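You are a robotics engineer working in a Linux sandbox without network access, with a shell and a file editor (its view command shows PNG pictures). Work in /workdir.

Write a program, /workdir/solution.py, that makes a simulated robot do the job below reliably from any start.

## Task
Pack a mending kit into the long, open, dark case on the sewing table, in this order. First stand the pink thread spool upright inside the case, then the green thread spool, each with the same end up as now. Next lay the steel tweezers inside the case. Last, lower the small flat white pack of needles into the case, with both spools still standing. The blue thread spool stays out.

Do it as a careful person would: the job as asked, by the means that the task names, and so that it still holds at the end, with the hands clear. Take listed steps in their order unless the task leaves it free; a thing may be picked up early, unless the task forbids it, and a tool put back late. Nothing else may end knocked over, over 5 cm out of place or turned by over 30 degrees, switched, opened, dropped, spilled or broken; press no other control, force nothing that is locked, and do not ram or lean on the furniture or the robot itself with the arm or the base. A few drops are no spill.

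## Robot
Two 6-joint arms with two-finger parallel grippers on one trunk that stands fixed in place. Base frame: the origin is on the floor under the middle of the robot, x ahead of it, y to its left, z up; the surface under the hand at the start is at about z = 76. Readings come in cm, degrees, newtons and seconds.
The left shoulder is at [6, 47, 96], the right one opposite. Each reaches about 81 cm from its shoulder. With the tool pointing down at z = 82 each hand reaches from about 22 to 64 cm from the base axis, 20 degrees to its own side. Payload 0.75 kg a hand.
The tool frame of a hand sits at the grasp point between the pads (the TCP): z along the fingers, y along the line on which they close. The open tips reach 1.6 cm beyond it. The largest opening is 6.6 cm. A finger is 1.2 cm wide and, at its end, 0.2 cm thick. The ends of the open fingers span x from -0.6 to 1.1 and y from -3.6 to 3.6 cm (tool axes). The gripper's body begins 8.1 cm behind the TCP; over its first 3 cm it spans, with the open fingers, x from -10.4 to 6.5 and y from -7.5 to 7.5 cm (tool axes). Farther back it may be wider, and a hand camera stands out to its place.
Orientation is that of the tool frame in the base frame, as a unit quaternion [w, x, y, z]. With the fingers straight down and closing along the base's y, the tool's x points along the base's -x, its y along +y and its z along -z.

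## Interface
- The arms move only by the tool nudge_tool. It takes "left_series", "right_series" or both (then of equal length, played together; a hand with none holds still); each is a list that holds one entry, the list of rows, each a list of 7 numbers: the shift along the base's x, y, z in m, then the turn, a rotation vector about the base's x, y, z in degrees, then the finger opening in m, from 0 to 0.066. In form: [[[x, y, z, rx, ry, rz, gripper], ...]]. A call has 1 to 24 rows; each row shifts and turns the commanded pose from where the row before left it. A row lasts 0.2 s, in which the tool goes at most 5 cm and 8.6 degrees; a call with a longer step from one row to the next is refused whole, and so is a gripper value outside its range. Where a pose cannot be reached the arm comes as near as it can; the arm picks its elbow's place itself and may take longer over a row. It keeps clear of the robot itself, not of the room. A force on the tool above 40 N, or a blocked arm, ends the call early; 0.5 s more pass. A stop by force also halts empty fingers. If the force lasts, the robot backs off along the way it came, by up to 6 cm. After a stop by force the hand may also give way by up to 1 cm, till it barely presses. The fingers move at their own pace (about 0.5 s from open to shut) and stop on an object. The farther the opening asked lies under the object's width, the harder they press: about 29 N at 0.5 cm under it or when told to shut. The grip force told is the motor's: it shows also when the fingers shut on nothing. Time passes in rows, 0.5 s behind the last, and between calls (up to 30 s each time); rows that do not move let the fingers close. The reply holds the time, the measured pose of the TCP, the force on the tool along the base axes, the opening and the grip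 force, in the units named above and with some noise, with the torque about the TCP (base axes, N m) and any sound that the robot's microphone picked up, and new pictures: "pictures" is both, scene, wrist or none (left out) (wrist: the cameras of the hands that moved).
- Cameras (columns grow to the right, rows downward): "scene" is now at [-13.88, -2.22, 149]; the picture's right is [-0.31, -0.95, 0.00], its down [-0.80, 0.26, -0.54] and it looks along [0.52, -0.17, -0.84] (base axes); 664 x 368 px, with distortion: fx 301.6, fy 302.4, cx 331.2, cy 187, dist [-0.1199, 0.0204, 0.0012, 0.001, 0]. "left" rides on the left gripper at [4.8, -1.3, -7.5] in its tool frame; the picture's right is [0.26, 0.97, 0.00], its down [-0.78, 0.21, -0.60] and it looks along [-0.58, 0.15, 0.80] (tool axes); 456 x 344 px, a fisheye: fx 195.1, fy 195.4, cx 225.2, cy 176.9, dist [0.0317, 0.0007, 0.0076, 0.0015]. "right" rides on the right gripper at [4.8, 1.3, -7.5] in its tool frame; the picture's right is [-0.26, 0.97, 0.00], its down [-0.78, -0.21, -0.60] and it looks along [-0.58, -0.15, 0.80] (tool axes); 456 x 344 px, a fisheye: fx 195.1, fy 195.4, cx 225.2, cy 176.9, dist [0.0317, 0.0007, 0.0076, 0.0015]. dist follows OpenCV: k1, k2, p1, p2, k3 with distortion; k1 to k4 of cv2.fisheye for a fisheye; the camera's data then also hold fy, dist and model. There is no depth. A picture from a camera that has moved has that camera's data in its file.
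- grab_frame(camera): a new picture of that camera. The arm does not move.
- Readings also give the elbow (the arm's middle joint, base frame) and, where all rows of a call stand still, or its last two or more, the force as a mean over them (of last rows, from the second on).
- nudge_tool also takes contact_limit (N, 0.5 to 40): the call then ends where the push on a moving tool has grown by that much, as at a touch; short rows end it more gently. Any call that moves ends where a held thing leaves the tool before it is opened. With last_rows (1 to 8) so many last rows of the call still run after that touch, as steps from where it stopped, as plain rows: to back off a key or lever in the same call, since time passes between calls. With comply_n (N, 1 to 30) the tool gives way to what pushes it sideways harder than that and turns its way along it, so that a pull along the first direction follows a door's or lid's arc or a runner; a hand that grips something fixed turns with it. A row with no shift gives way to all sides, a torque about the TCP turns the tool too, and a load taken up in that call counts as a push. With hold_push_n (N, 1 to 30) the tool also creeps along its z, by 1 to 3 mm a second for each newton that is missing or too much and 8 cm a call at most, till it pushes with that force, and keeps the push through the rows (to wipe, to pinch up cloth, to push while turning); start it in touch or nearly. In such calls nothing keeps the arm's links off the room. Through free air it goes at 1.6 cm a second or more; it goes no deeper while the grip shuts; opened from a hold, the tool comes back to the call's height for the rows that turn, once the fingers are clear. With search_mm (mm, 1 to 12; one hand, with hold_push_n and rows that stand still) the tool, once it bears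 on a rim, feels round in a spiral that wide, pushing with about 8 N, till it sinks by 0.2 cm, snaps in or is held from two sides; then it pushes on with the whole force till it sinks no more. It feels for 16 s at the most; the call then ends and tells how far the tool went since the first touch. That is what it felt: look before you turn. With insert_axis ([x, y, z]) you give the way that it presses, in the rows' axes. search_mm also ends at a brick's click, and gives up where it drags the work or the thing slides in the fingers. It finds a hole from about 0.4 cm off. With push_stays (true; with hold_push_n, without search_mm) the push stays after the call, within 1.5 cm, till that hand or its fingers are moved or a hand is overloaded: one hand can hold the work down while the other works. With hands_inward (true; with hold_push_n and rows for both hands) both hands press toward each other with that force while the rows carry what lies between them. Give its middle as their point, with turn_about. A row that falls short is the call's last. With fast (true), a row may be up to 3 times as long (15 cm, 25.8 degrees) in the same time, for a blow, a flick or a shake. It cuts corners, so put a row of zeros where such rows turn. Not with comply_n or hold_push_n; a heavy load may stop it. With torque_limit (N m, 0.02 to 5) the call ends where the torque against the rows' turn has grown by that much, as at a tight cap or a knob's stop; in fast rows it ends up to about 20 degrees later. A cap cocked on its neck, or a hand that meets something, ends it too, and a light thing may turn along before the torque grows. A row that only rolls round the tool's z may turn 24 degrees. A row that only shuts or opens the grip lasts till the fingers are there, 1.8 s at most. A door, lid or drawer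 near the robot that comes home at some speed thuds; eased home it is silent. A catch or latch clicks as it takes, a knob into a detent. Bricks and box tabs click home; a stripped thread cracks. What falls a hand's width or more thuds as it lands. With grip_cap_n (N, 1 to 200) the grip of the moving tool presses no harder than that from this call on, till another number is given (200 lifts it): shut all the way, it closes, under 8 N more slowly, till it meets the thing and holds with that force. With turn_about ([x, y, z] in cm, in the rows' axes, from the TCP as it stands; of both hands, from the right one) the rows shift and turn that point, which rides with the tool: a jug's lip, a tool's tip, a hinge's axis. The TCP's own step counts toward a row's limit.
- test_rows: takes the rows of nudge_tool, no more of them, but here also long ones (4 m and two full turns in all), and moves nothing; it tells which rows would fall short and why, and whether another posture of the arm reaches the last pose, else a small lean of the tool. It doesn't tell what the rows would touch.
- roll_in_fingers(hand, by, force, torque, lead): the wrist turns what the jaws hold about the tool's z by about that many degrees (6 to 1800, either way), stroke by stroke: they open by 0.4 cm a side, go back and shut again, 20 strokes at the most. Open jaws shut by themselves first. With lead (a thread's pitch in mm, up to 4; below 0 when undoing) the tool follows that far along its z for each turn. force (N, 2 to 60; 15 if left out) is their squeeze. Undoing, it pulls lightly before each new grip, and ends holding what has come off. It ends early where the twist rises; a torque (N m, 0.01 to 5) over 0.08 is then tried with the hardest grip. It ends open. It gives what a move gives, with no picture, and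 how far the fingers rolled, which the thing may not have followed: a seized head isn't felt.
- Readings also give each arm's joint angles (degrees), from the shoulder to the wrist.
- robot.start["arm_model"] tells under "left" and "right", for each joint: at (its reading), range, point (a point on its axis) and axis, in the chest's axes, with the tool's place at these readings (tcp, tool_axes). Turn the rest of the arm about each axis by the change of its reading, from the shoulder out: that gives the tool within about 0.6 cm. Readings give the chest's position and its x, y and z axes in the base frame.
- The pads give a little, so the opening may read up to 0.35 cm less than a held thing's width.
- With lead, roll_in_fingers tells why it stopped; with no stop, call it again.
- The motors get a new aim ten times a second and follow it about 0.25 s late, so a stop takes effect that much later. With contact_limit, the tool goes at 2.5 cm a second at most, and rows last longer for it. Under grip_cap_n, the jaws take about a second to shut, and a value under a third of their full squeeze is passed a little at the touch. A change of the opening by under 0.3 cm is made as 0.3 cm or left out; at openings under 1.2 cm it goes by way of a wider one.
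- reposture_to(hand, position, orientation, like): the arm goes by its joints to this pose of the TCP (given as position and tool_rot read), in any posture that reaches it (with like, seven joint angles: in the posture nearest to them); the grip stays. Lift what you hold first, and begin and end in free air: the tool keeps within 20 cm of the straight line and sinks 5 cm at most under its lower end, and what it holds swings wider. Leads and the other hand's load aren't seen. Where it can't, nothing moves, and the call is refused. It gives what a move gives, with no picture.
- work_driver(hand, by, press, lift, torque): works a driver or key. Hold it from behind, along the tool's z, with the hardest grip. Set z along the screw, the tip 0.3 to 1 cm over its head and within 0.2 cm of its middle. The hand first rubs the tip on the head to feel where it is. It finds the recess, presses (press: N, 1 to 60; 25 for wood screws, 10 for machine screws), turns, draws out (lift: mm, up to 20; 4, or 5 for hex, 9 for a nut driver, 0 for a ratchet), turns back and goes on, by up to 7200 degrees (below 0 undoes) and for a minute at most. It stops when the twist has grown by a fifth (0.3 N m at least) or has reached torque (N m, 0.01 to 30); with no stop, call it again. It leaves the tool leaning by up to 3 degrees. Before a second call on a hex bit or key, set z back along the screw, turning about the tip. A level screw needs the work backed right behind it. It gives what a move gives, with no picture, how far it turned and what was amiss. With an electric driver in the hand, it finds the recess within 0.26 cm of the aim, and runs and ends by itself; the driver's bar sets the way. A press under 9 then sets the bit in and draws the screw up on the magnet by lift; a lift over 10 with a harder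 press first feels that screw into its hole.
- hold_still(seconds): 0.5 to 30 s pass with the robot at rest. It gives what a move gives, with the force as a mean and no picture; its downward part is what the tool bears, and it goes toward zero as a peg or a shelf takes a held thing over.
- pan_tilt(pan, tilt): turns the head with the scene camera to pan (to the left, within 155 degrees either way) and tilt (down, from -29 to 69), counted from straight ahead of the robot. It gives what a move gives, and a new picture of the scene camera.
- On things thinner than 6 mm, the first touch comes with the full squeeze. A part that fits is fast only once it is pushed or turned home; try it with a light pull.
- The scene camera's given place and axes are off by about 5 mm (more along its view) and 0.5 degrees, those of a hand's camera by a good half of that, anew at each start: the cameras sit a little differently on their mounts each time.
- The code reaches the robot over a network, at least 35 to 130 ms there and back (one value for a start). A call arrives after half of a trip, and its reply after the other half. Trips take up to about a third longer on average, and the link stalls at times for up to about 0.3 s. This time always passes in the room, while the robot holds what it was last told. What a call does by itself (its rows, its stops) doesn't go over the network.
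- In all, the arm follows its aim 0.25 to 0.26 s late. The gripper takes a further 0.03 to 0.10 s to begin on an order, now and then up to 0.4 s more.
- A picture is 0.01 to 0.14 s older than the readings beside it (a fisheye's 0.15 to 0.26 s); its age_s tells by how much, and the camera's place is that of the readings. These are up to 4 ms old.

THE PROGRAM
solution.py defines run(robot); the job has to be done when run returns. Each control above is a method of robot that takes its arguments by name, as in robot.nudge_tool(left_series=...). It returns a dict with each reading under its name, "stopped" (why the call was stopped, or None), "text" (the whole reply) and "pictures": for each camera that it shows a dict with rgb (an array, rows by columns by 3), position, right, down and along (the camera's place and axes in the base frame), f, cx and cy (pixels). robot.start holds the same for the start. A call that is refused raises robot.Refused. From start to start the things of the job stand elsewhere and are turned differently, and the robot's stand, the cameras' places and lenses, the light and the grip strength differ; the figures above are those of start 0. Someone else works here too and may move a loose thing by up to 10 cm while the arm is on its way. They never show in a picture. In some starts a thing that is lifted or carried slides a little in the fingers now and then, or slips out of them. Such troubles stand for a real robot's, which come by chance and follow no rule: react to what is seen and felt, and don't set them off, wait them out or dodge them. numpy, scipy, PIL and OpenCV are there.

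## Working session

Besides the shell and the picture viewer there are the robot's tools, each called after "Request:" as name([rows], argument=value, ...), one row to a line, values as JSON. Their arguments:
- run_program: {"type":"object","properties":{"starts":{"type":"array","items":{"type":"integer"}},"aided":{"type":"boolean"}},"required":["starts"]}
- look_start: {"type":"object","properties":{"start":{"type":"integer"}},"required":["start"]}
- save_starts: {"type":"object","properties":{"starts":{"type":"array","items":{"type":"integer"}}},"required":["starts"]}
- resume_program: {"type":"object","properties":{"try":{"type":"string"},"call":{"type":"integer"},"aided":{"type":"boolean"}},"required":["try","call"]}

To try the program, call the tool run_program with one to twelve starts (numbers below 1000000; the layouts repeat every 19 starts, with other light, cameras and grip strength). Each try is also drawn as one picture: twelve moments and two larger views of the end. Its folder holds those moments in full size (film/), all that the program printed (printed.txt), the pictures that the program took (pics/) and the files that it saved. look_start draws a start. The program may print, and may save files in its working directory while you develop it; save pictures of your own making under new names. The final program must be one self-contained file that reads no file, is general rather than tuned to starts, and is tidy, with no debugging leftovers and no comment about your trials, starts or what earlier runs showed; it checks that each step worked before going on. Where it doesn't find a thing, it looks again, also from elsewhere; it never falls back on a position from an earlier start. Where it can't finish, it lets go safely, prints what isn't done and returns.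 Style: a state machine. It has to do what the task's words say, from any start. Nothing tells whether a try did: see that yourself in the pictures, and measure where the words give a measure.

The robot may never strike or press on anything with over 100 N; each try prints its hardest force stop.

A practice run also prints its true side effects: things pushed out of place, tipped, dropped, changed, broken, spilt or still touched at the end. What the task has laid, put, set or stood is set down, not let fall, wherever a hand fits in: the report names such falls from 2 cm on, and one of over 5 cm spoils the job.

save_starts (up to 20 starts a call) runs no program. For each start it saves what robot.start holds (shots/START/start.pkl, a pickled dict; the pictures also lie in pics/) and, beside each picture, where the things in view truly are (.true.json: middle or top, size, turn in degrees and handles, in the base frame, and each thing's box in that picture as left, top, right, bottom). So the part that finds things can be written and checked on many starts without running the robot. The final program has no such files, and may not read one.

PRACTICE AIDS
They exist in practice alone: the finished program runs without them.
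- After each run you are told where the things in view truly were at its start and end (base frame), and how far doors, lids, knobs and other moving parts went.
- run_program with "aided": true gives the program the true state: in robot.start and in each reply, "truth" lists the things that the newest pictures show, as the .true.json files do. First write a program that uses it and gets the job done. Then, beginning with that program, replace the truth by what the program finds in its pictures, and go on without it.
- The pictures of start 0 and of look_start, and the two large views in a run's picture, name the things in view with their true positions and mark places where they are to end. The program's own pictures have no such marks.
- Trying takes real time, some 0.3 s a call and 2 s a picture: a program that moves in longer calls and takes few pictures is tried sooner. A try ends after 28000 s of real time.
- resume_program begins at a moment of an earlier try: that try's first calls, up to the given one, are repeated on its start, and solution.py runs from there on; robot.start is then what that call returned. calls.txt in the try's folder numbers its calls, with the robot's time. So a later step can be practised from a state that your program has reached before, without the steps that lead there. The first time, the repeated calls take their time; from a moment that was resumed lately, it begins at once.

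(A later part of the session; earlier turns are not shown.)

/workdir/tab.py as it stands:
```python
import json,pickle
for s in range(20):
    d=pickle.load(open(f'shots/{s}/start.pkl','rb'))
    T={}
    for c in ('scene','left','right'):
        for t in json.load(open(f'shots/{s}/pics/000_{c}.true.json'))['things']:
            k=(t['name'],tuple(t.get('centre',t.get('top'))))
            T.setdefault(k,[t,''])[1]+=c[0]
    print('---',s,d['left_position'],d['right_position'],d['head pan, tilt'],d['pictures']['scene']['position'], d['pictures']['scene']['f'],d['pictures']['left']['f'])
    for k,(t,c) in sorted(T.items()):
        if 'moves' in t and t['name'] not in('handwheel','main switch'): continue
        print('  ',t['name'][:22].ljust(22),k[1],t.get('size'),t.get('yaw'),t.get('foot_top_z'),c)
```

```bash
cd /workdir; ls; cat dev.py; cat trk.py
```

```text
__pycache__
box.py
d1.py
d2.py
d3.py
d4.py
d5.py
d6.py
d7.py
d8.py
dev.py
e2.py
e3.py
env.py
fing.pkl
g1.py
g2.py
hull.npy
pics
runs
shots
solution.py
start0
tab.py
trk.pkl
trk.py
v
import numpy as np, cv2, pickle, json
from scipy.spatial.transform import Rotation as Rot
def R_of(q): return Rot.from_quat([q[1],q[2],q[3],q[0]]).as_matrix()
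def camR(p):
    U,_,V=np.linalg.svd(np.column_stack([p['right'],p['down'],p['along']])); return U@V
def proj(p,X,R=None,c=None):
    R=camR(p) if R is None else R; c=np.asarray(p['position']) if c is None else c
    Y=(np.asarray(X,float)-c)@R; d=p['dist']
    if p['model']=='fisheye':
        r=np.hypot(Y[...,0],Y[...,1])+1e-12; t=np.arctan2(r,Y[...,2]); t2=t*t
        s=t*(1+t2*(d[0]+t2*(d[1]+t2*(d[2]+t2*d[3]))))/r; x=Y[...,0]*s; y=Y[...,1]*s
    else:
        a=Y[...,0]/Y[...,2]; b=Y[...,1]/Y[...,2]; r2=a*a+b*b; k=1+r2*(d[0]+r2*(d[1]+r2*d[4]))
        x=a*k+2*d[2]*a*b+d[3]*(r2+2*a*a); y=b*k+d[2]*(r2+2*b*b)+2*d[3]*a*b
    return np.stack([p['f']*x+p['cx'],p['fy']*y+p['cy']],-1)
def warp(p,X,**k):
    uv=proj(p,X,**k).astype(np.float32); return cv2.remap(np.ascontiguousarray(p['rgb'][:,:,::-1]),uv[...,0],uv[...,1],cv2.INTER_CUBIC)
def rot(ax,deg): return Rot.from_rotvec(np.array(ax,float)*deg,degrees=True).as_matrix()
X_,Y_,Z_=np.eye(3)
SH={'left':np.array([6,47,96.]),'right':np.array([6,-47,96.])}
# canonical joints: yaw(+z), shoulder pitch(+y), elbow pitch (+y), roll(+x), pitch(+y), roll(+x); flange x=tool z
TOOL=np.array([[0,0,1],[0,1,0],[-1,0,0.]])
def canon(h,j):
    s=-1 if h=='left' else 1
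    return np.array([s*j[0],j[1],j[3]-90,s*j[4],j[5],s*j[6]])
def fk(h,q,off=np.array([20,0,0.])):
    R=rot(Z_,q[0])@rot(Y_,q[1]); e=SH[h]+R@[5.955,0,30]; R=R@rot(Y_,q[2]); w=e+R@[30,0,0]
    R=R@rot(X_,q[3])@rot(Y_,q[4])@rot(X_,q[5]); return w+R@off,R@TOOL
def ikn(h,p,R,q0):
    from scipy.optimize import least_squares
    def f(q):
        a,B=fk(h,q); return np.r_[a-p,Rot.from_matrix(B@R.T).as_rotvec()*20]
    return least_squares(f,q0).x
def corners(t):
    s=np.array(t['size'])/2; c=np.array([[a,b,d] for a in(-1,1) for b in(-1,1) for d in(-1,1)])*s
    return c@rot(Z_,t['yaw']).T+t['centre']
def ik(h,p,R):
    F=R@TOOL.T; w=p-20*F[:,0]-SH[h]; q0=np.arctan2(w[1],w[0]); r=np.hypot(w[0],w[1]); d=np.hypot(r,w[2]); a=np.hypot(5.955,30)
    if d>59.3: return None
    A=np.arccos((a*a+d*d-900)/(2*a*d)); B=np.arccos((a*a+900-d*d)/(60*a)); be=np.arctan2(5.955,30)
    q1=np.pi/2-np.arctan2(w[2],r)-A-be; q2=np.pi/2-B+be
    q=np.degrees([q0,q1,q2]); M=(rot(Z_,q[0])@rot(Y_,q[1]+q[2])).T@F
    return np.r_[q,Rot.from_matrix(M).as_euler('XYX',degrees=True)]
def toolcam(r,h):
    p=r['pictures'][h]; R=R_of(r[h+'_tool_rot']); return R.T@camR(p),R.T@(p['position']-np.array(r[h+'_position']))
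def sample(img,uv):
    uv=uv.astype(np.float32); sh=uv.shape[:-1]; u=uv.reshape(-1,1,2) if uv.ndim!=3 else uv
    o=cv2.remap(img,u[...,0],u[...,1],cv2.INTER_LINEAR,borderMode=cv2.BORDER_REPLICATE); return o.reshape(sh+img.shape[2:])
def search(g,uv,n,reach,dark=None):
    s=np.arange(-reach-3,reach+3.01,0.5); P=sample(g,uv[:,None]+s[None,:,None]*n[:,None])
    G=P[:,8:-4]-P[:,4:-8]; s=s[6:-6]; ins=P[:,:-12]; out=P[:,12:]
    S=G*(ins<dark if dark else 1)*np.exp(-0.5*(s/reach)**2)
    k=np.clip(S.argmax(1),1,len(s)-2); i=np.arange(len(k)); a,b,c=G[i,k-1],G[i,k],G[i,k+1]
    off=s[k]+0.5*np.clip(0.5*(a-c)/np.minimum(a-2*b+c,-1e-6),-1,1)
    return off,b*(S.max(1)>0),ins[i,k],out[i,k]
def grey(pic,s=0.7): return cv2.GaussianBlur(pic['rgb'].astype(np.float32).mean(2),(0,0),s)
from dev import *
from scipy.optimize import least_squares
m_,C_=pickle.load(open('fing.pkl','rb'))
HULL=np.array([[.9,0,1.6],[-.1,0,1.6],[.9,.2,1.6],[-1.7,0,-5.5],[1.9,2.2,-3],[3.2,0,-4.6],[3.2,2.8,-4.6],[3.3,2.8,-6],[-1.7,2.8,-5.5],[2.8,0,-8],[2.8,2.8,-8],[-1.7,0,-8]])
def fmask(pic,Rc,c,w):
    H,W=pic['rgb'].shape[:2]; m=np.zeros((H,W),np.uint8)
    for sg in(1,-1):
        V=HULL.copy(); V[:,1]=sg*(V[:,1]+w/2)
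        for a in range(len(V)):
            for b in range(a):
                cv2.fillConvexPoly(m,cv2.convexHull(np.round(proj(pic,np.r_[np.linspace(V[a],V[b],6),V.mean(0)[None]],Rc,c)).astype(np.int32)),1)
    yy,xx=np.mgrid[:H,:W]; m[np.hypot(xx-pic['cx'],yy-pic['cy'])>222]=1; m[315:]=1; m[:2]=1
    return cv2.dilate(m,np.ones((9,9),np.uint8))
def box_sil(cen,yaw,size,cam,step=1.0,top_only=False):
    R=rot(Z_,yaw); h=np.array(size)/2; l=(cam-cen)@R; P=[];T=[];N=[]
    for ax in range(3):
        a,b=(ax+1)%3,(ax+2)%3
        for sa in(-1,1):
            for sb in(-1,1):
                fa,fb=l[a]*sa>h[a],l[b]*sb>h[b]
                if top_only:
                    if not((a==2 and sa==1) or (b==2 and sb==1)) or (fa and fb): continue
                elif fa==fb: continue
                n=max(2,int(2*h[ax]/step)); p=np.zeros((n,3)); p[:,ax]=np.linspace(-.85,.85,n)*h[ax]; p[:,a]=sa*h[a]; p[:,b]=sb*h[b]
                P+=list(p); T+=[np.eye(3)[ax]]*n; N+=[np.eye(3)[a]*sa+np.eye(3)[b]*sb]*n
    P=np.array(P); return P@R.T+cen,np.array(T)@R.T,(P*0.9)@R.T+cen
def disc(cen,r=1.4,n=16):
    a=np.arange(n)*2*np.pi/n; u=np.c_[np.cos(a),np.sin(a),0*a]; return cen+r*u,np.cross(Z_,u),cen+0*u
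def hidden(P,cam,cen,yaw,size):
    R=rot(Z_,yaw); o=(cam-cen)@R; d=(P-cam)@R; h=np.array(size)/2; d=np.where(abs(d)<1e-9,1e-9,d)
    t1,t2=(-h-o)/d,(h-o)/d; lo=np.minimum(t1,t2).max(1); hi=np.maximum(t1,t2).min(1); return (lo<hi)&(lo<1)&(hi>0)
def track(r,h,truth,mount,x0=None,draw=False,reaches=(20,14,9,5,3,2,2)):
    pic=r['pictures'][h]; Rc,c=toolcam(r,h); Rc=rot(mount[3:],1)@Rc; c=c+mount[:3]
    Rt=R_of(r[h+'_tool_rot']); pt=np.array(r[h+'_position']); mask=fmask(pic,Rc,c,r[h+'_opening'])
    def pose(x): R=rot(x[:3],1)@Rt; return R@Rc,pt+x[3:]+R@c
    f=cv2.GaussianBlur(pic['rgb'].astype(np.float32),(0,0),0.7); g=f.mean(2)
    wood=-(f[...,0]-f[...,2])/(g+20)*120
    case=[t for t in truth if t['name'].startswith('black case')][0]
    sp=sorted([t for t in truth if t['name']=='thread spool'],key=lambda t:-t['centre'][1]); pack=[t for t in truth if 'pack' in t['name']][0]
    x=np.zeros(6) if x0 is None else x0.copy()
    for reach in reaches:
        R,cam=pose(x); E=[(box_sil(case['centre'],case['yaw'],case['size'],cam,0.8),g,75,25,0)]
        if reach<10:
            E+=[(disc(np.array(t['centre'])+[0,0,2.15]),wood,-25,20,1) for t in sp[1:]]+[(disc(np.array(sp[0]['centre'])+[0,0,2.15]),-g,-170,12,1)]
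            E+=[(box_sil(pack['centre'],pack['yaw'],pack['size'],cam,0.7,True),-g,-150,15,1)]
        PP=[];UV=[];NN=[]
        for (P,T,I),img,dark,mins,occ in E:
            uv=proj(pic,P,R,cam); t=proj(pic,P+T*1e-3,R,cam)-uv; n=t[:,::-1]*[1,-1]; n/=np.linalg.norm(n,axis=1)[:,None]
            n*=np.sign(np.sum(n*(uv-proj(pic,I,R,cam)),1))[:,None]
            off,st,i_,o_=search(img,uv,n,reach,dark); e=uv+off[:,None]*n
            ok=(st>mins)&(sample(mask.astype(np.float32),e)<.01)&(e[:,0]>2)&(e[:,0]<453)&~hidden(P,cam,np.array([-5,0,80]),0,[44,130,7])
            if occ: ok&=~hidden(P,cam,case['centre'],case['yaw'],np.array(case['size'])+.6)
            PP.append(P[ok]);UV.append(e[ok]);NN.append(n[ok])
        cnt=[len(p) for p in PP]; P,UV,N=map(np.concatenate,(PP,UV,NN))
        def res(x): return np.r_[np.sum((proj(pic,P,*pose(x))-UV)*N,1)/max(.5,reach/4),x[:3]/4,x[3:]/1.2]
        s=least_squares(res,x,loss='cauchy'); x=s.x
    sd=np.sqrt(np.diag(np.linalg.inv(s.jac.T@s.jac))); rr=res(x)[:-6]*.5
    im=None
    if draw:
        im=pic['rgb'][:,:,::-1].copy(); im[mask>0]//=2
        for (P_,T,I),*_ in E:
            for u in proj(pic,P_,*pose(x)): cv2.circle(im,tuple(int(round(a)) for a in u),1,(0,255,0),-1)
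    return x,sd,np.median(abs(rr)) if len(rr) else 9,cnt,im
if __name__=='__main__':
    np.set_printoptions(precision=1,suppress=True,linewidth=170,sign=' ')
    out=[];ims=[]
    for s,run in((7,'004_start7'),(17,'004_start17'),(4,'003_start4')):
        log=pickle.load(open(f'runs/{run}/log.pkl','rb')); truth=log[0][4]['truth']
        for tag,h,p,R,r in log:
            if tag in('cal','up','dn'):
                x,sd,e,cnt,im=track(r,h,truth,C_[2*s+(h=='right')],draw=True); q=canon(h,r[h+'_joint angles'])
                out.append((s,tag,h,p,R,{k:v for k,v in r.items() if k!='pictures'},x,sd,e,cnt)); ims.append(im)
                if s==7: print(s,tag[:2],h[0],np.round(q).astype(int),x[:3],x[3:],'sd',sd[:3].max().round(1),sd[3:].max().round(2),'%.2f'%e,cnt)
    pickle.dump(out,open('trk.pkl','wb'))
    cv2.imwrite('v/a.png',np.vstack([np.hstack(ims[i:i+9:3]) for i in (0,20)]))
```

```bash
cd /workdir; python tab.py; cat solution.py | head -120; cat d6.py
```

```text
--- 0 [32.77, 13.31, 103.17] [32.4, -14.27, 105.77] [-18.1, 57.2] [-13.88  -2.22 149.  ] 301.6 195.1
   black case of eyelet b (35.9, 1.4, 80.3) [31.0, 10.5, 8.6] 11.0 [76.0, 84.6] slr
   eyelet case            (35.9, 1.4, 76.4) [30.2, 9.7] 11.0 None slr
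   handwheel              (43.0, 22.3, 93.5) None None None slr
   main switch            (59.5, 17.0, 82.6) None None None slr
   sealed pack of machine (23.4, -14.7, 76.4) [3.0, 5.5, 0.8] -173.0 [76.0, 76.8] slr
   thread spool           (34.7, 19.1, 78.1) [2.8, 2.8, 4.3] 91.0 [76.0, 80.3] slr
   thread spool           (40.5, -25.9, 78.1) [2.8, 2.8, 4.3] -2.0 [76.0, 80.3] slr
   thread spool           (50.1, -28.0, 78.1) [2.8, 2.8, 4.3] -90.0 [76.0, 80.3] slr
   tweezers               (25.3, 20.6, 76.4) [12.0, 0.9, 0.8] -107.0 [76.0, 76.7] slr
--- 1 [28.26, 6.58, 106.36] [31.27, -27.86, 113.02] [5.5, 59.8] [-13.87   0.66 148.67] 347.2 195.1
   black case of eyelet b (48.6, -9.0, 80.3) [31.0, 10.5, 8.6] 90.0 [76.0, 84.6] slr
   eyelet case            (48.6, -9.0, 76.4) [30.2, 9.7] 90.0 None slr
   handwheel              (43.0, 17.3, 93.5) None None None slr
   main switch            (59.5, 12.0, 82.6) None None None slr
   sealed pack of machine (26.0, -29.0, 76.4) [3.0, 5.5, 0.8] -145.0 [76.0, 76.8] slr
   thread spool           (31.6, -1.7, 78.1) [2.8, 2.8, 4.3] 88.0 [76.0, 80.3] slr
   thread spool           (40.4, -31.0, 78.1) [2.8, 2.8, 4.3] 162.0 [76.0, 80.3] slr
   thread spool           (48.9, -33.0, 78.1) [2.8, 2.8, 4.3] -90.0 [76.0, 80.3] slr
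   tweezers               (25.5, 13.3, 76.4) [12.0, 0.9, 0.8] 108.0 [76.0, 76.7] slr
--- 2 [17.34, 81.12, 109.6] [39.6, -46.98, 103.69] [35.8, 38.8] [-13.52   5.18 151.59] 283.0 195.1
   black case of eyelet b (73.3, 60.5, 80.3) [31.0, 10.5, 8.6] -32.0 [76.0, 84.6] slr
   eyelet case            (73.3, 60.5, 76.4) [30.2, 9.7] -32.0 None slr
   sealed pack of machine (59.6, 47.9, 76.4) [3.0, 5.5, 0.8] -105.0 [76.0, 76.8] slr
   thread spool           (53.7, 74.7, 78.1) [2.8, 2.8, 4.3] 48.0 [76.0, 80.3] slr
   thread spool           (68.4, 33.7, 78.1) [2.8, 2.8, 4.3] -97.0 [76.0, 80.3] slr
   tweezers               (44.5, 56.9, 76.4) [12.0, 0.9, 0.8] -29.0 [76.0, 76.7] slr
--- 3 [31.93, 15.41, 105.98] [33.38, -11.8, 103.17] [-14.4, 51.7] [-13.19  -1.92 149.7 ] 329.4 195.1
   black case of eyelet b (39.0, 1.0, 80.3) [31.0, 10.5, 8.6] 175.0 [76.0, 84.6] slr
   eyelet case            (39.0, 1.0, 76.4) [30.2, 9.7] 175.0 None slr
   handwheel              (43.0, 22.3, 93.5) None None None slr
   main switch            (59.5, 17.0, 82.6) None None None slr
   sealed pack of machine (32.8, -22.5, 76.4) [3.0, 5.5, 0.8] -4.0 [76.0, 76.8] slr
   thread spool           (40.0, 14.5, 78.1) [2.8, 2.8, 4.3] -98.0 [76.0, 80.3] slr
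   thread spool           (44.9, -14.4, 78.1) [2.8, 2.8, 4.3] -129.0 [76.0, 80.3] slr
   thread spool           (50.3, -28.0, 78.1) [2.8, 2.8, 4.3] -90.0 [76.0, 80.3] slr
   tweezers               (25.1, 13.7, 76.4) [12.0, 0.9, 0.8] 137.0 [76.0, 76.7] slr
--- 4 [33.66, 11.16, 103.18] [32.21, -14.74, 103.17] [-11.8, 45.5] [-12.53  -1.7  150.58] 298.8 195.1
   black case of eyelet b (49.1, -5.7, 80.3) [31.0, 10.5, 8.6] -93.0 [76.0, 84.6] slr
   handwheel              (43.0, 22.3, 93.5) None None None slr
   main switch            (59.5, 17.0, 82.6) None None None slr
   sealed pack of machine (28.8, -14.0, 76.4) [3.0, 5.5, 0.8] 8.0 [76.0, 76.8] slr
   thread spool           (25.9, 12.1, 78.1) [2.8, 2.8, 4.3] -170.0 [76.0, 80.3] slr
   thread spool           (36.0, -18.6, 78.1) [2.8, 2.8, 4.3] 159.0 [76.0, 80.3] slr
   thread spool           (50.5, -28.0, 78.1) [2.8, 2.8, 4.3] -90.0 [76.0, 80.3] slr
   tweezers               (29.1, 7.5, 76.4) [12.0, 0.9, 0.8] -11.0 [76.0, 76.7] slr
--- 5 [32.11, 15.09, 106.54] [27.21, -10.11, 107.47] [8.7, 44.7] [-12.38   1.27 150.71] 343.4 195.1
   black case of eyelet b (53.2, 0.0, 80.3) [31.0, 10.5, 8.6] -90.0 [76.0, 84.6] slr
   handwheel              (48.0, 27.3, 93.5) None None None slr
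   main switch            (64.5, 22.0, 82.6) None None None slr
   sealed pack of machine (42.7, 5.1, 76.4) [3.0, 5.5, 0.8] -129.0 [76.0, 76.8] slr
   thread spool           (42.5, -12.8, 78.1) [2.8, 2.8, 4.3] 162.0 [76.0, 80.3] slr
   thread spool           (47.9, 23.0, 78.1) [2.8, 2.8, 4.3] -164.0 [76.0, 80.3] slr
   thread spool           (57.2, -23.0, 78.1) [2.8, 2.8, 4.3] -90.0 [76.0, 80.3] slr
   tweezers               (33.0, 18.5, 76.4) [12.0, 0.9, 0.8] 6.0 [76.0, 76.7] slr
--- 6 [32.86, 13.22, 103.11] [26.75, -11.16, 108.9] [-2.8, 56.4] [-13.45  -0.36 149.09] 329.3 195.1
   black case of eyelet b (48.3, -2.5, 80.3) [31.0, 10.5, 8.6] 88.0 [76.0, 84.6] slr
   handwheel              (48.0, 27.3, 93.5) None None None slr
   main switch            (64.5, 22.0, 82.6) None None None slr
   sealed pack of machine (34.0, -11.8, 76.4) [3.0, 5.5, 0.8] 80.0 [76.0, 76.8] slr
   thread spool           (28.7, -20.7, 78.1) [2.8, 2.8, 4.3] -59.0 [76.0, 80.3] slr
   thread spool           (38.8, 6.2, 78.1) [2.8, 2.8, 4.3] -25.0 [76.0, 80.3] slr
   thread spool           (55.5, -23.0, 78.1) [2.8, 2.8, 4.3] -90.0 [76.0, 80.3] slr
   tweezers               (41.0, 23.3, 76.4) [12.0, 0.9, 0.8] -120.0 [76.0, 76.7] slr
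--- 7 [27.9, 8.0, 106.47] [35.4, -22.25, 103.26] [16.5, 48.0] [-12.92   2.31 150.22] 301.7 195.1
   black case of eyelet b (45.7, -2.4, 80.3) [31.0, 10.5, 8.6] -90.0 [76.0, 84.6] slr
   eyelet case            (45.7, -2.4, 76.4) [30.2, 9.7] -90.0 None slr
   handwheel              (43.0, 22.3, 93.5) None None None slr
   main switch            (59.5, 17.0, 82.6) None None None slr
   sealed pack of machine (29.0, -4.8, 76.4) [3.0, 5.5, 0.8] 88.0 [76.0, 76.8] slr
   switch box plug        (68.7, -21.0, 84.0) [3.6, 4.0, 4.3] -90.0 [82.0, 86.0] slr
   thread cone            (71.5, -3.5, 92.9) [7.3, 7.3, 11.8] -90.0 [87.0, 98.8] slr
   thread spool           (23.4, -22.8, 78.1) [2.8, 2.8, 4.3] -34.0 [76.0, 80.3] slr
   thread spool           (26.6, 14.9, 78.1) [2.8, 2.8, 4.3] 85.0 [76.0, 80.3] slr
   thread spool           (51.0, -28.0, 78.1) [2.8, 2.8, 4.3] -90.0 [76.0, 80.3] slr
   tweezers               (23.3, 5.6, 76.4) [12.0, 0.9, 0.8] 83.0 [76.0, 76.7] slr
--- 8 [30.05, 18.78, 110.09] [28.01, -7.5, 106.14] [-1.2, 56.7] [-13.48  -0.15 149.05] 289.3 195.1
   black case of eyelet b (54.2, 1.3, 80.3) [31.0, 10.5, 8.6] -86.0 [76.0, 84.6] slr
   handwheel              (48.0, 27.3, 93.5) None None None slr
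   main switch            (64.5, 22.0, 82.6) None None None slr
   sealed pack of machine (28.9, 5.3, 76.4) [3.0, 5.5, 0.8] -176.0 [76.0, 76.8] slr
   thread spool           (30.4, -10.8, 78.1) [2.8, 2.8, 4.3] 107.0 [76.0, 80.3] slr
   thread spool           (36.5, 13.0, 78.1) [2.8, 2.8, 4.3] -161.0 [76.0, 80.3] slr
   thread spool           (55.9, -23.0, 78.1) [2.8, 2.8, 4.3] -90.0 [76.0, 80.3] slr
   tweezers               (38.6, 25.4, 76.4) [12.0, 0.9, 0.8] -79.0 [76.0, 76.7] slr
--- 9 [38.31, 22.95, 103.24] [32.59, -13.78, 103.21] [-1.2, 55.9] [-13.39  -0.15 149.15] 308.9 195.1
   black case of eyelet b (56.1, 0.2, 80.3) [31.0, 10.5, 8.6] -98.0 [76.0, 84.6] slr
   handwheel              (48.0, 27.3, 93.5) None None None slr
   main switch            (64.5, 22.0, 82.6) None None None slr
   sealed pack of machine (37.8, -14.7, 76.4) [3.0, 5.5, 0.8] -38.0 [76.0, 76.8] slr
   thread spool           (43.2, -6.6, 78.1) [2.8, 2.8, 4.3] -18.0 [76.0, 80.3] slr
   thread spool           (54.7, 23.2, 78.1) [2.8, 2.8, 4.3] 35.0 [76.0, 80.3] slr
   thread spool           (56.6, -23.0, 78.1) [2.8, 2.8, 4.3] -90.0 [76.0, 80.3] slr
   tweezers               (31.3, 18.6, 76.4) [12.0, 0.9, 0.8] 112.0 [76.0, 76.7] slr
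--- 10 [33.82, 10.66, 103.16] [28.15, -21.53, 114.21] [7.4, 55.7] [-13.42   0.95 149.18] 302.1 195.1
   black case of eyelet b (52.8, -0.9, 80.3) [31.0, 10.5, 8.6] -85.0 [76.0, 84.6] slr
   handwheel              (48.0, 17.3, 93.5) None None None slr
   main switch            (64.5, 12.0, 82.6) None None None slr
   sealed pack of machine (29.7, -24.9, 76.4) [3.0, 5.5, 0.8] -164.0 [76.0, 76.8] slr
   thread cone            (76.5, 4.5, 92.9) [7.3, 7.3, 11.8] -90.0 [87.0, 98.8] slr
   thread spool           (37.2, -25.6, 78.1) [2.8, 2.8, 4.3] -146.0 [76.0, 80.3] slr
   thread spool           (41.3, 6.6, 78.1) [2.8, 2.8, 4.3] -25.0 [76.0, 80.3] slr
   tweezers               (30.0, 0.9, 76.4) [12.0, 0.9, 0.8] -120.0 [76.0, 76.7] slr
--- 11 [33.37, 11.85, 103.09] [35.91, -21.48, 103.29] [-25.6, 55.5] [-14.06  -3.17 149.2 ] 296.5 195.1
   black case of eyelet b (51.5, -5.9, 80.3) [31.0, 10.5, 8.6] -86.0 [76.0, 84.6] slr
   handwheel              (43.0, 22.3, 93.5) None None None slr
   main switch            (59.5, 17.0, 82.6) None None None slr
   sealed pack of machine (36.7, -15.4, 76.4) [3.0, 5.5, 0.8] 16.0 [76.0, 76.8] slr
   switch box plug        (68.7, -21.0, 84.0) [3.6, 4.0, 4.3] -90.0 [82.0, 86.0] slr
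   thread spool           (29.9, -24.7, 78.1) [2.8, 2.8, 4.3] 56.0 [76.0, 80.3] slr
   thread spool           (46.0, 16.4, 78.1) [2.8, 2.8, 4.3] 131.0 [76.0, 80.3] slr
   thread spool           (55.0, -30.0, 78.1) [2.8, 2.8, 4.3] -90.0 [76.0, 80.3] slr
   tweezers               (27.0, 15.3, 76.4) [12.0, 0.9, 0.8] 133.0 [76.0, 76.7] slr
--- 12 [29.08, 20.21, 110.51] [28.49, -5.41, 105.24] [-2.6, 43.7] [-12.22  -0.39 150.85] 307.1 195.1
   black case of eyelet b (45.0, 6.5, 80.3) [31.0, 10.5, 8.6] 173.0 [76.0, 84.6] slr
   eyelet case            (45.0, 6.5, 76.4) [30.2, 9.7] 173.0 None slr
   handwheel              (48.0, 27.3, 93.5) None None None slr
   sealed pack of machine (42.0, -12.8, 76.4) [3.0, 5.5, 0.8] -78.0 [76.0, 76.8] slr
   thread spool           (47.5, 25.2, 78.1) [2.8, 2.8, 4.3] -104.0 [76.0, 80.3] slr
   thread spool           (50.8, -8.1, 78.1) [2.8, 2.8, 4.3] 78.0 [76.0, 80.3] slr
   thread spool           (55.4, -23.0, 78.1) [2.8, 2.8, 4.3] -90.0 [76.0, 80.3] slr
   tweezers               (32.2, 21.1, 76.4) [12.0, 0.9, 0.8] -23.0 [76.0, 76.7] slr
--- 13 [31.15, 16.82, 106.62] [27.69, -8.56, 109.63] [-19.6, 60.3] [-14.29  -2.29 148.61] 273.7 195.1
   black case of eyelet b (47.0, 4.1, 80.3) [31.0, 10.5, 8.6] 91.0 [76.0, 84.6] slr
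   handwheel              (43.0, 27.3, 93.5) None None None slr
   main switch            (59.5, 22.0, 82.6) None None None slr
   sealed pack of machine (32.8, 7.1, 76.4) [3.0, 5.5, 0.8] -177.0 [76.0, 76.8] slr
   thread cone            (71.5, 14.5, 92.9) [7.3, 7.3, 11.8] -90.0 [87.0, 98.8] slr
   thread spool           (34.5, -18.0, 78.1) [2.8, 2.8, 4.3] -82.0 [76.0, 80.3] slr
   thread spool           (42.4, 23.4, 78.1) [2.8, 2.8, 4.3] -143.0 [76.0, 80.3] slr
   thread spool           (50.3, -23.0, 78.1) [2.8, 2.8, 4.3] -90.0 [76.0, 80.3] slr
   tweezers               (34.1, 22.7, 76.4) [12.0, 0.9, 0.8] -58.0 [76.0, 76.7] slr
--- 14 [32.69, 13.78, 105.15] [35.89, -21.44, 103.25] [-15.5, 55.4] [-13.6   -1.98 149.21] 295.5 195.1
   black case of eyelet b (55.5, -10.1, 80.3) [31.0, 10.5, 8.6] -79.0 [76.0, 84.6] slr
   handwheel              (48.0, 17.3, 93.5) None None None slr
   main switch            (64.5, 12.0, 82.6) None None None slr
   sealed pack of machine (31.4, -6.3, 76.4) [3.0, 5.5, 0.8] -160.0 [76.0, 76.8] slr
   thread spool           (38.9, -15.4, 78.1) [2.8, 2.8, 4.3] -8.0 [76.0, 80.3] slr
   thread spool           (41.4, 9.1, 78.1) [2.8, 2.8, 4.3] 61.0 [76.0, 80.3] slr
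   thread spool           (53.1, -33.0, 78.1) [2.8, 2.8, 4.3] -90.0 [76.0, 80.3] slr
   tweezers               (34.6, 12.6, 76.4) [12.0, 0.9, 0.8] -99.0 [76.0, 76.7] slr
--- 15 [31.59, 16.11, 109.66] [32.22, -14.63, 106.07] [17.3, 57.4] [-13.88   2.12 148.97] 342.9 195.1
   black case of eyelet b (47.6, -1.9, 80.3) [31.0, 10.5, 8.6] 71.0 [76.0, 84.6] slr
   handwheel              (43.0, 27.3, 93.5) None None None slr
   main switch            (59.5, 22.0, 82.6) None None None slr
   sealed pack of machine (30.9, 1.7, 76.4) [3.0, 5.5, 0.8] -83.0 [76.0, 76.8] slr
   thread spool           (25.2, -16.9, 78.1) [2.8, 2.8, 4.3] 105.0 [76.0, 80.3] slr
   thread spool           (32.2, 8.6, 78.1) [2.8, 2.8, 4.3] -180.0 [76.0, 80.3] slr
   thread spool           (48.0, -23.0, 78.1) [2.8, 2.8, 4.3] -90.0 [76.0, 80.3] slr
   tweezers               (26.0, 17.0, 76.4) [12.0, 0.9, 0.8] 114.0 [76.0, 76.7] slr
--- 16 [26.4, 11.94, 108.68] [35.02, -22.92, 108.18] [6.8, 55.4] [-13.39   0.88 149.22] 315.6 195.1
   black case of eyelet b (51.0, -3.0, 80.3) [31.0, 10.5, 8.6] -90.0 [76.0, 84.6] slr
   handwheel              (43.0, 22.3, 93.5) None None None slr
   main switch            (59.5, 17.0, 82.6) None None None slr
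   sealed pack of machine (25.9, -16.2, 76.4) [3.0, 5.5, 0.8] -75.0 [76.0, 76.8] slr
   switch box plug        (68.7, -21.0, 84.0) [3.6, 4.0, 4.3] -90.0 [82.0, 86.0] slr
   thread spool           (37.6, -19.2, 78.1) [2.8, 2.8, 4.3] -85.0 [76.0, 80.3] slr
   thread spool           (41.9, 11.1, 78.1) [2.8, 2.8, 4.3] 41.0 [76.0, 80.3] slr
   thread spool           (55.0, -26.0, 78.1) [2.8, 2.8, 4.3] -90.0 [76.0, 80.3] slr
   tweezers               (34.3, 10.3, 76.4) [12.0, 0.9, 0.8] 124.0 [76.0, 76.7] slr
--- 17 [27.84, 8.22, 105.47] [30.58, -17.91, 112.2] [9.1, 62.5] [-14.24   1.04 148.36] 284.5 195.1
   black case of eyelet b (43.4, 0.0, 80.3) [31.0, 10.5, 8.6] 89.0 [76.0, 84.6] slr
   eyelet case            (43.4, 0.0, 76.4) [30.2, 9.7] 89.0 None slr
   handwheel              (43.0, 22.3, 93.5) None None None slr
   main switch            (59.5, 17.0, 82.6) None None None slr
   sealed pack of machine (32.3, -6.8, 76.4) [3.0, 5.5, 0.8] -83.0 [76.0, 76.8] slr
   thread spool           (29.2, 1.9, 78.1) [2.8, 2.8, 4.3] -1.0 [76.0, 80.3] slr
   thread spool           (29.5, -18.2, 78.1) [2.8, 2.8, 4.3] -58.0 [76.0, 80.3] slr
   thread spool           (48.3, -28.0, 78.1) [2.8, 2.8, 4.3] -90.0 [76.0, 80.3] slr
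   tweezers               (25.3, 15.7, 76.4) [12.0, 0.9, 0.8] 39.0 [76.0, 76.7] slr
--- 18 [27.47, 9.32, 106.98] [32.34, -14.51, 103.18] [-18.1, 51.2] [-13.28  -2.42 149.77] 344.5 195.1
   black case of eyelet b (52.7, -4.4, 80.3) [31.0, 10.5, 8.6] 110.0 [76.0, 84.6] slr
   handwheel              (53.0, 22.3, 93.5) None None None slr
   sealed pack of machine (33.8, -0.4, 76.4) [3.0, 5.5, 0.8] 50.0 [76.0, 76.8] slr
   thread spool           (34.0, -17.9, 78.1) [2.8, 2.8, 4.3] -24.0 [76.0, 80.3] slr
   thread spool           (46.7, 18.9, 78.1) [2.8, 2.8, 4.3] 9.0 [76.0, 80.3] slr
   thread spool           (59.9, -28.0, 78.1) [2.8, 2.8, 4.3] -90.0 [76.0, 80.3] slr
   tweezers               (33.2, 19.2, 76.4) [12.0, 0.9, 0.8] -106.0 [76.0, 76.7] slr
--- 19 [32.83, 13.22, 105.98] [27.06, -10.49, 110.21] [-6.5, 60.7] [-13.98  -0.76 148.57] 356.3 195.1
   black case of eyelet b (35.9, 1.4, 80.3) [31.0, 10.5, 8.6] 11.0 [76.0, 84.6] slr
   eyelet case            (35.9, 1.4, 76.4) [30.2, 9.7] 11.0 None slr
   handwheel              (43.0, 22.3, 93.5) None None None slr
   main switch            (59.5, 17.0, 82.6) None None None slr
   sealed pack of machine (23.4, -14.7, 76.4) [3.0, 5.5, 0.8] -173.0 [76.0, 76.8] slr
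   thread cone            (71.5, 9.5, 92.9) [7.3, 7.3, 11.8] -90.0 [87.0, 98.8] slr
   thread spool           (34.7, 19.1, 78.1) [2.8, 2.8, 4.3] 91.0 [76.0, 80.3] slr
   thread spool           (40.5, -25.9, 78.1) [2.8, 2.8, 4.3] -2.0 [76.0, 80.3] slr
   tweezers               (25.3, 20.6, 76.4) [12.0, 0.9, 0.8] -107.0 [76.0, 76.7] slr
import sys; sys.path.insert(0,'/workdir')
from dev import *
DOWN=np.diag([-1.,1,-1])
def q_of(R):
    x,y,z,w=Rot.from_matrix(R).as_quat(); return [w,x,y,z]
def run(robot):
    log=[]
    s=robot.start
    cmd={h:[np.array(s[h+'_position']),R_of(s[h+'_tool_rot'])] for h in('left','right')}
    def go(h,p,R,tag,pic=None,n=None,extra=0,g=6.6,**k):
        p0,R0=cmd[h]; d=np.array(p)-p0; w=Rot.from_matrix(R@R0.T).as_rotvec(degrees=True)
        n=n or int(max(1,np.ceil(np.linalg.norm(d)/3),np.ceil(np.linalg.norm(w)/8.3)))
        rows=([[*(d/n/100),*(w/n),g/100]]*n+[[0,0,0,0,0,0,g/100]]*extra)[:24]
        if pic:k['pictures']=pic
        r=robot.nudge_tool(**{h+'_series':[rows]},**k); cmd[h]=[np.array(p,float),R]
        if 'short' in r['text']: print(tag,h,p,'SHORT')
        log.append((tag,h,np.array(p),R,r)); return r
    log.append(('start',None,None,None,s))
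    go('left',[28,10,112],DOWN,'up'); go('left',[22,52,116],DOWN,'park')
    for P,yaw,tilt in [((33,-3,96),60,35),((42,0,96),80,35),((50,2,96),100,35),((30,8,90),50,50),((26,10,100),50,35),((38,6,104),80,30),((47,4,104),90,40),((45,-12,100),0,30),((45,-5,104),20,45)]:
        R=rot(Z_,yaw)@rot(Y_,-tilt)@DOWN; print(ik('right',np.array(P),R))
        if ik('right',np.array(P),R) is not None: go('right',P,R,'env','wrist',extra=2,g=6.6)
    go('right',[28,-15,112],DOWN,'up'); go('right',[25,-45,116],DOWN,'up')
    log.append(('scene',None,None,None,robot.pan_tilt(pan=15,tilt=45)))
    for P,yaw,tilt in [((28,30,112),0,20),((40,15,112),0,0),((48,18,112),0,10),((40,10,104),60,10),((26,22,100),0,25),((27,35,100),0,25),((28,50,104),0,25)]:
        R=rot(Z_,yaw)@rot(Y_,-tilt)@DOWN; print(ik('left',np.array(P),R))
        if P==(26,22,100): go('left',[27,12,102],DOWN,'via')
        if ik('left',np.array(P),R) is not None: go('left',P,R,'env','wrist',extra=2,g=6.6)
    go('left',[22,52,116],DOWN,'park')
    go('right',[28,-25,118],DOWN,'up')
    R=rot(Y_,80)@np.column_stack([[0,0,-1],[-1,0,0],[0,1,0]]); P=[13,5,146]
    R0=np.column_stack([[0,0,-1],[-1,0,0],[0,1,0.]])
    r=robot.reposture_to(hand='right',position=P,orientation=q_of(R0)); cmd['right']=[np.array(P,float),R0]
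    print(r['right_joint angles']); a0=r['right_joint angles'][6]
    robot.pan_tilt(pan=-8,tilt=5)
    go('right',P,rot(Y_,-165-a0)@R0,'roll','scene',extra=2,g=3)
    for a in range(-150,170,15): r=go('right',P,rot(Y_,a-a0)@R0,'roll','scene',extra=2,g=3)
    print(r['right_joint angles'])
    pickle.dump(log,open('log.pkl','wb'))
from dev import *
from scipy.optimize import least_squares
np.set_printoptions(precision=3,suppress=True,linewidth=160)
D=[];nc=0
for s in range(20):
    d=pickle.load(open(f'shots/{s}/start.pkl','rb'))
    for h in('left','right'): D.append((nc,d,h)); nc+=1
for s in(7,17):
    log=pickle.load(open(f'runs/004_start{s}/log.pkl','rb'))
    for tag,h,p,R,r in log:
        if tag=='fing' and r[h+'_opening']>1 or tag=='cal' and len(D)%2: D.append((2*s+(h=='right'),r,h))
        elif tag=='cal' and np.random.rand()<.4: D.append((2*s+(h=='right'),r,h))
def pts(m,w):
    xa,xb,za,zb,xc,xe,ye,t,y0=m
    P=[];T=[];I=[]
    for sg in(1,-1):
        f=lambda x,y,z:np.array([x,sg*(y+y0+w/2),z])
        for a,b,ts in((f(xa,0,za),f(xb,0,zb),np.linspace(.25,.75,5)),(f(xb,0,zb),f(xc,0,-5.5),np.linspace(.05,.6,12)),(f(xa,t,za),f(xe,ye,-3),np.linspace(.05,.7,12))):
            P+=[a+(b-a)*u for u in ts]; T+=[b-a]*len(ts); I+=[f(0.3,0.8,-1.5)]*len(ts)
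    return np.array(P),np.array(T),np.array(I)
m=np.array([1.1,-0.1,1.6,1.6,-2.5,2.0,2.2,0.2,0]); C=np.zeros((nc,6))
for reach in(12,8,5,3,2,2):
    M=[]
    for ci,r,h in D:
        pic=r['pictures'][h]; Rc,c=toolcam(r,h); Rc=rot(C[ci,3:],1)@Rc; w=r[h+'_opening']; P,T,I=pts(m,w)
        uv=proj(pic,P,Rc,c+C[ci,:3]); t=proj(pic,P+T*1e-3,Rc,c+C[ci,:3])-uv; n=t[:,::-1]*[1,-1]; n/=np.linalg.norm(n,axis=1)[:,None]
        n*=np.sign(np.sum(n*(uv-proj(pic,I,Rc,c+C[ci,:3])),1))[:,None]
        off,st,i_,o_=search(grey(pic),uv,n,reach,70); ok=(st>20)&(o_>2*i_)
        M.append((ci,pic,*toolcam(r,h),w,uv+off[:,None]*n,n,ok))
    def res(m,C,MM):
        return np.concatenate([(np.sum((proj(pic,pts(m,w)[0],rot(C[ci,3:],1)@Rc,c+C[ci,:3])-uv)*n,1))[ok] for ci,pic,Rc,c,w,uv,n,ok in MM])
    def f(x):
        m=x[:9]; C=x[9:].reshape(-1,6); return np.r_[res(m,C,M),(C[:,:3]/0.2).ravel(),(C[:,3:]/0.2).ravel(),(m[2]-1.6)*1,(m[7]-.2)*5,m[8]*5]
    x=np.r_[m,C.ravel()]
    for it in range(2):
        r0=f(x); J=np.zeros((len(r0),len(x))); own=np.r_[np.concatenate([[a[0]]*a[-1].sum() for a in M]),np.repeat(np.arange(nc),3),np.repeat(np.arange(nc),3),-1,-1,-1].astype(int)
        for k in range(9): y=x.copy(); y[k]+=1e-3; J[:,k]=(f(y)-r0)/1e-3
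        for k in range(6):
            y=x.copy(); y[9+k::6]+=1e-3; dd=(f(y)-r0)/1e-3; ii=np.where(own>=0)[0]; J[ii,9+k+6*own[ii]]=dd[ii]
        w=1/np.sqrt(1+(r0/max(.5,reach/4))**2); w[-6*nc-3:]=1
        x-=np.linalg.lstsq(J*w[:,None],r0*w,rcond=None)[0]
    m=x[:9]; C=x[9:].reshape(-1,6); print(reach,m,np.median(abs(res(m,C,M))),C.mean(0),C.std(0))
print(C[[14,15,34,35]]); print(np.mean([toolcam(r,h)[1]*[1,1 if h=='right' else -1,1] for c,r,h in D[:40]],0),np.std([toolcam(r,h)[1]*[1,1 if h=='right' else -1,1] for c,r,h in D[:40]],0))
print([a[-1].sum() for a in M[:40]])
pickle.dump((m,C),open('fing.pkl','wb'))
```

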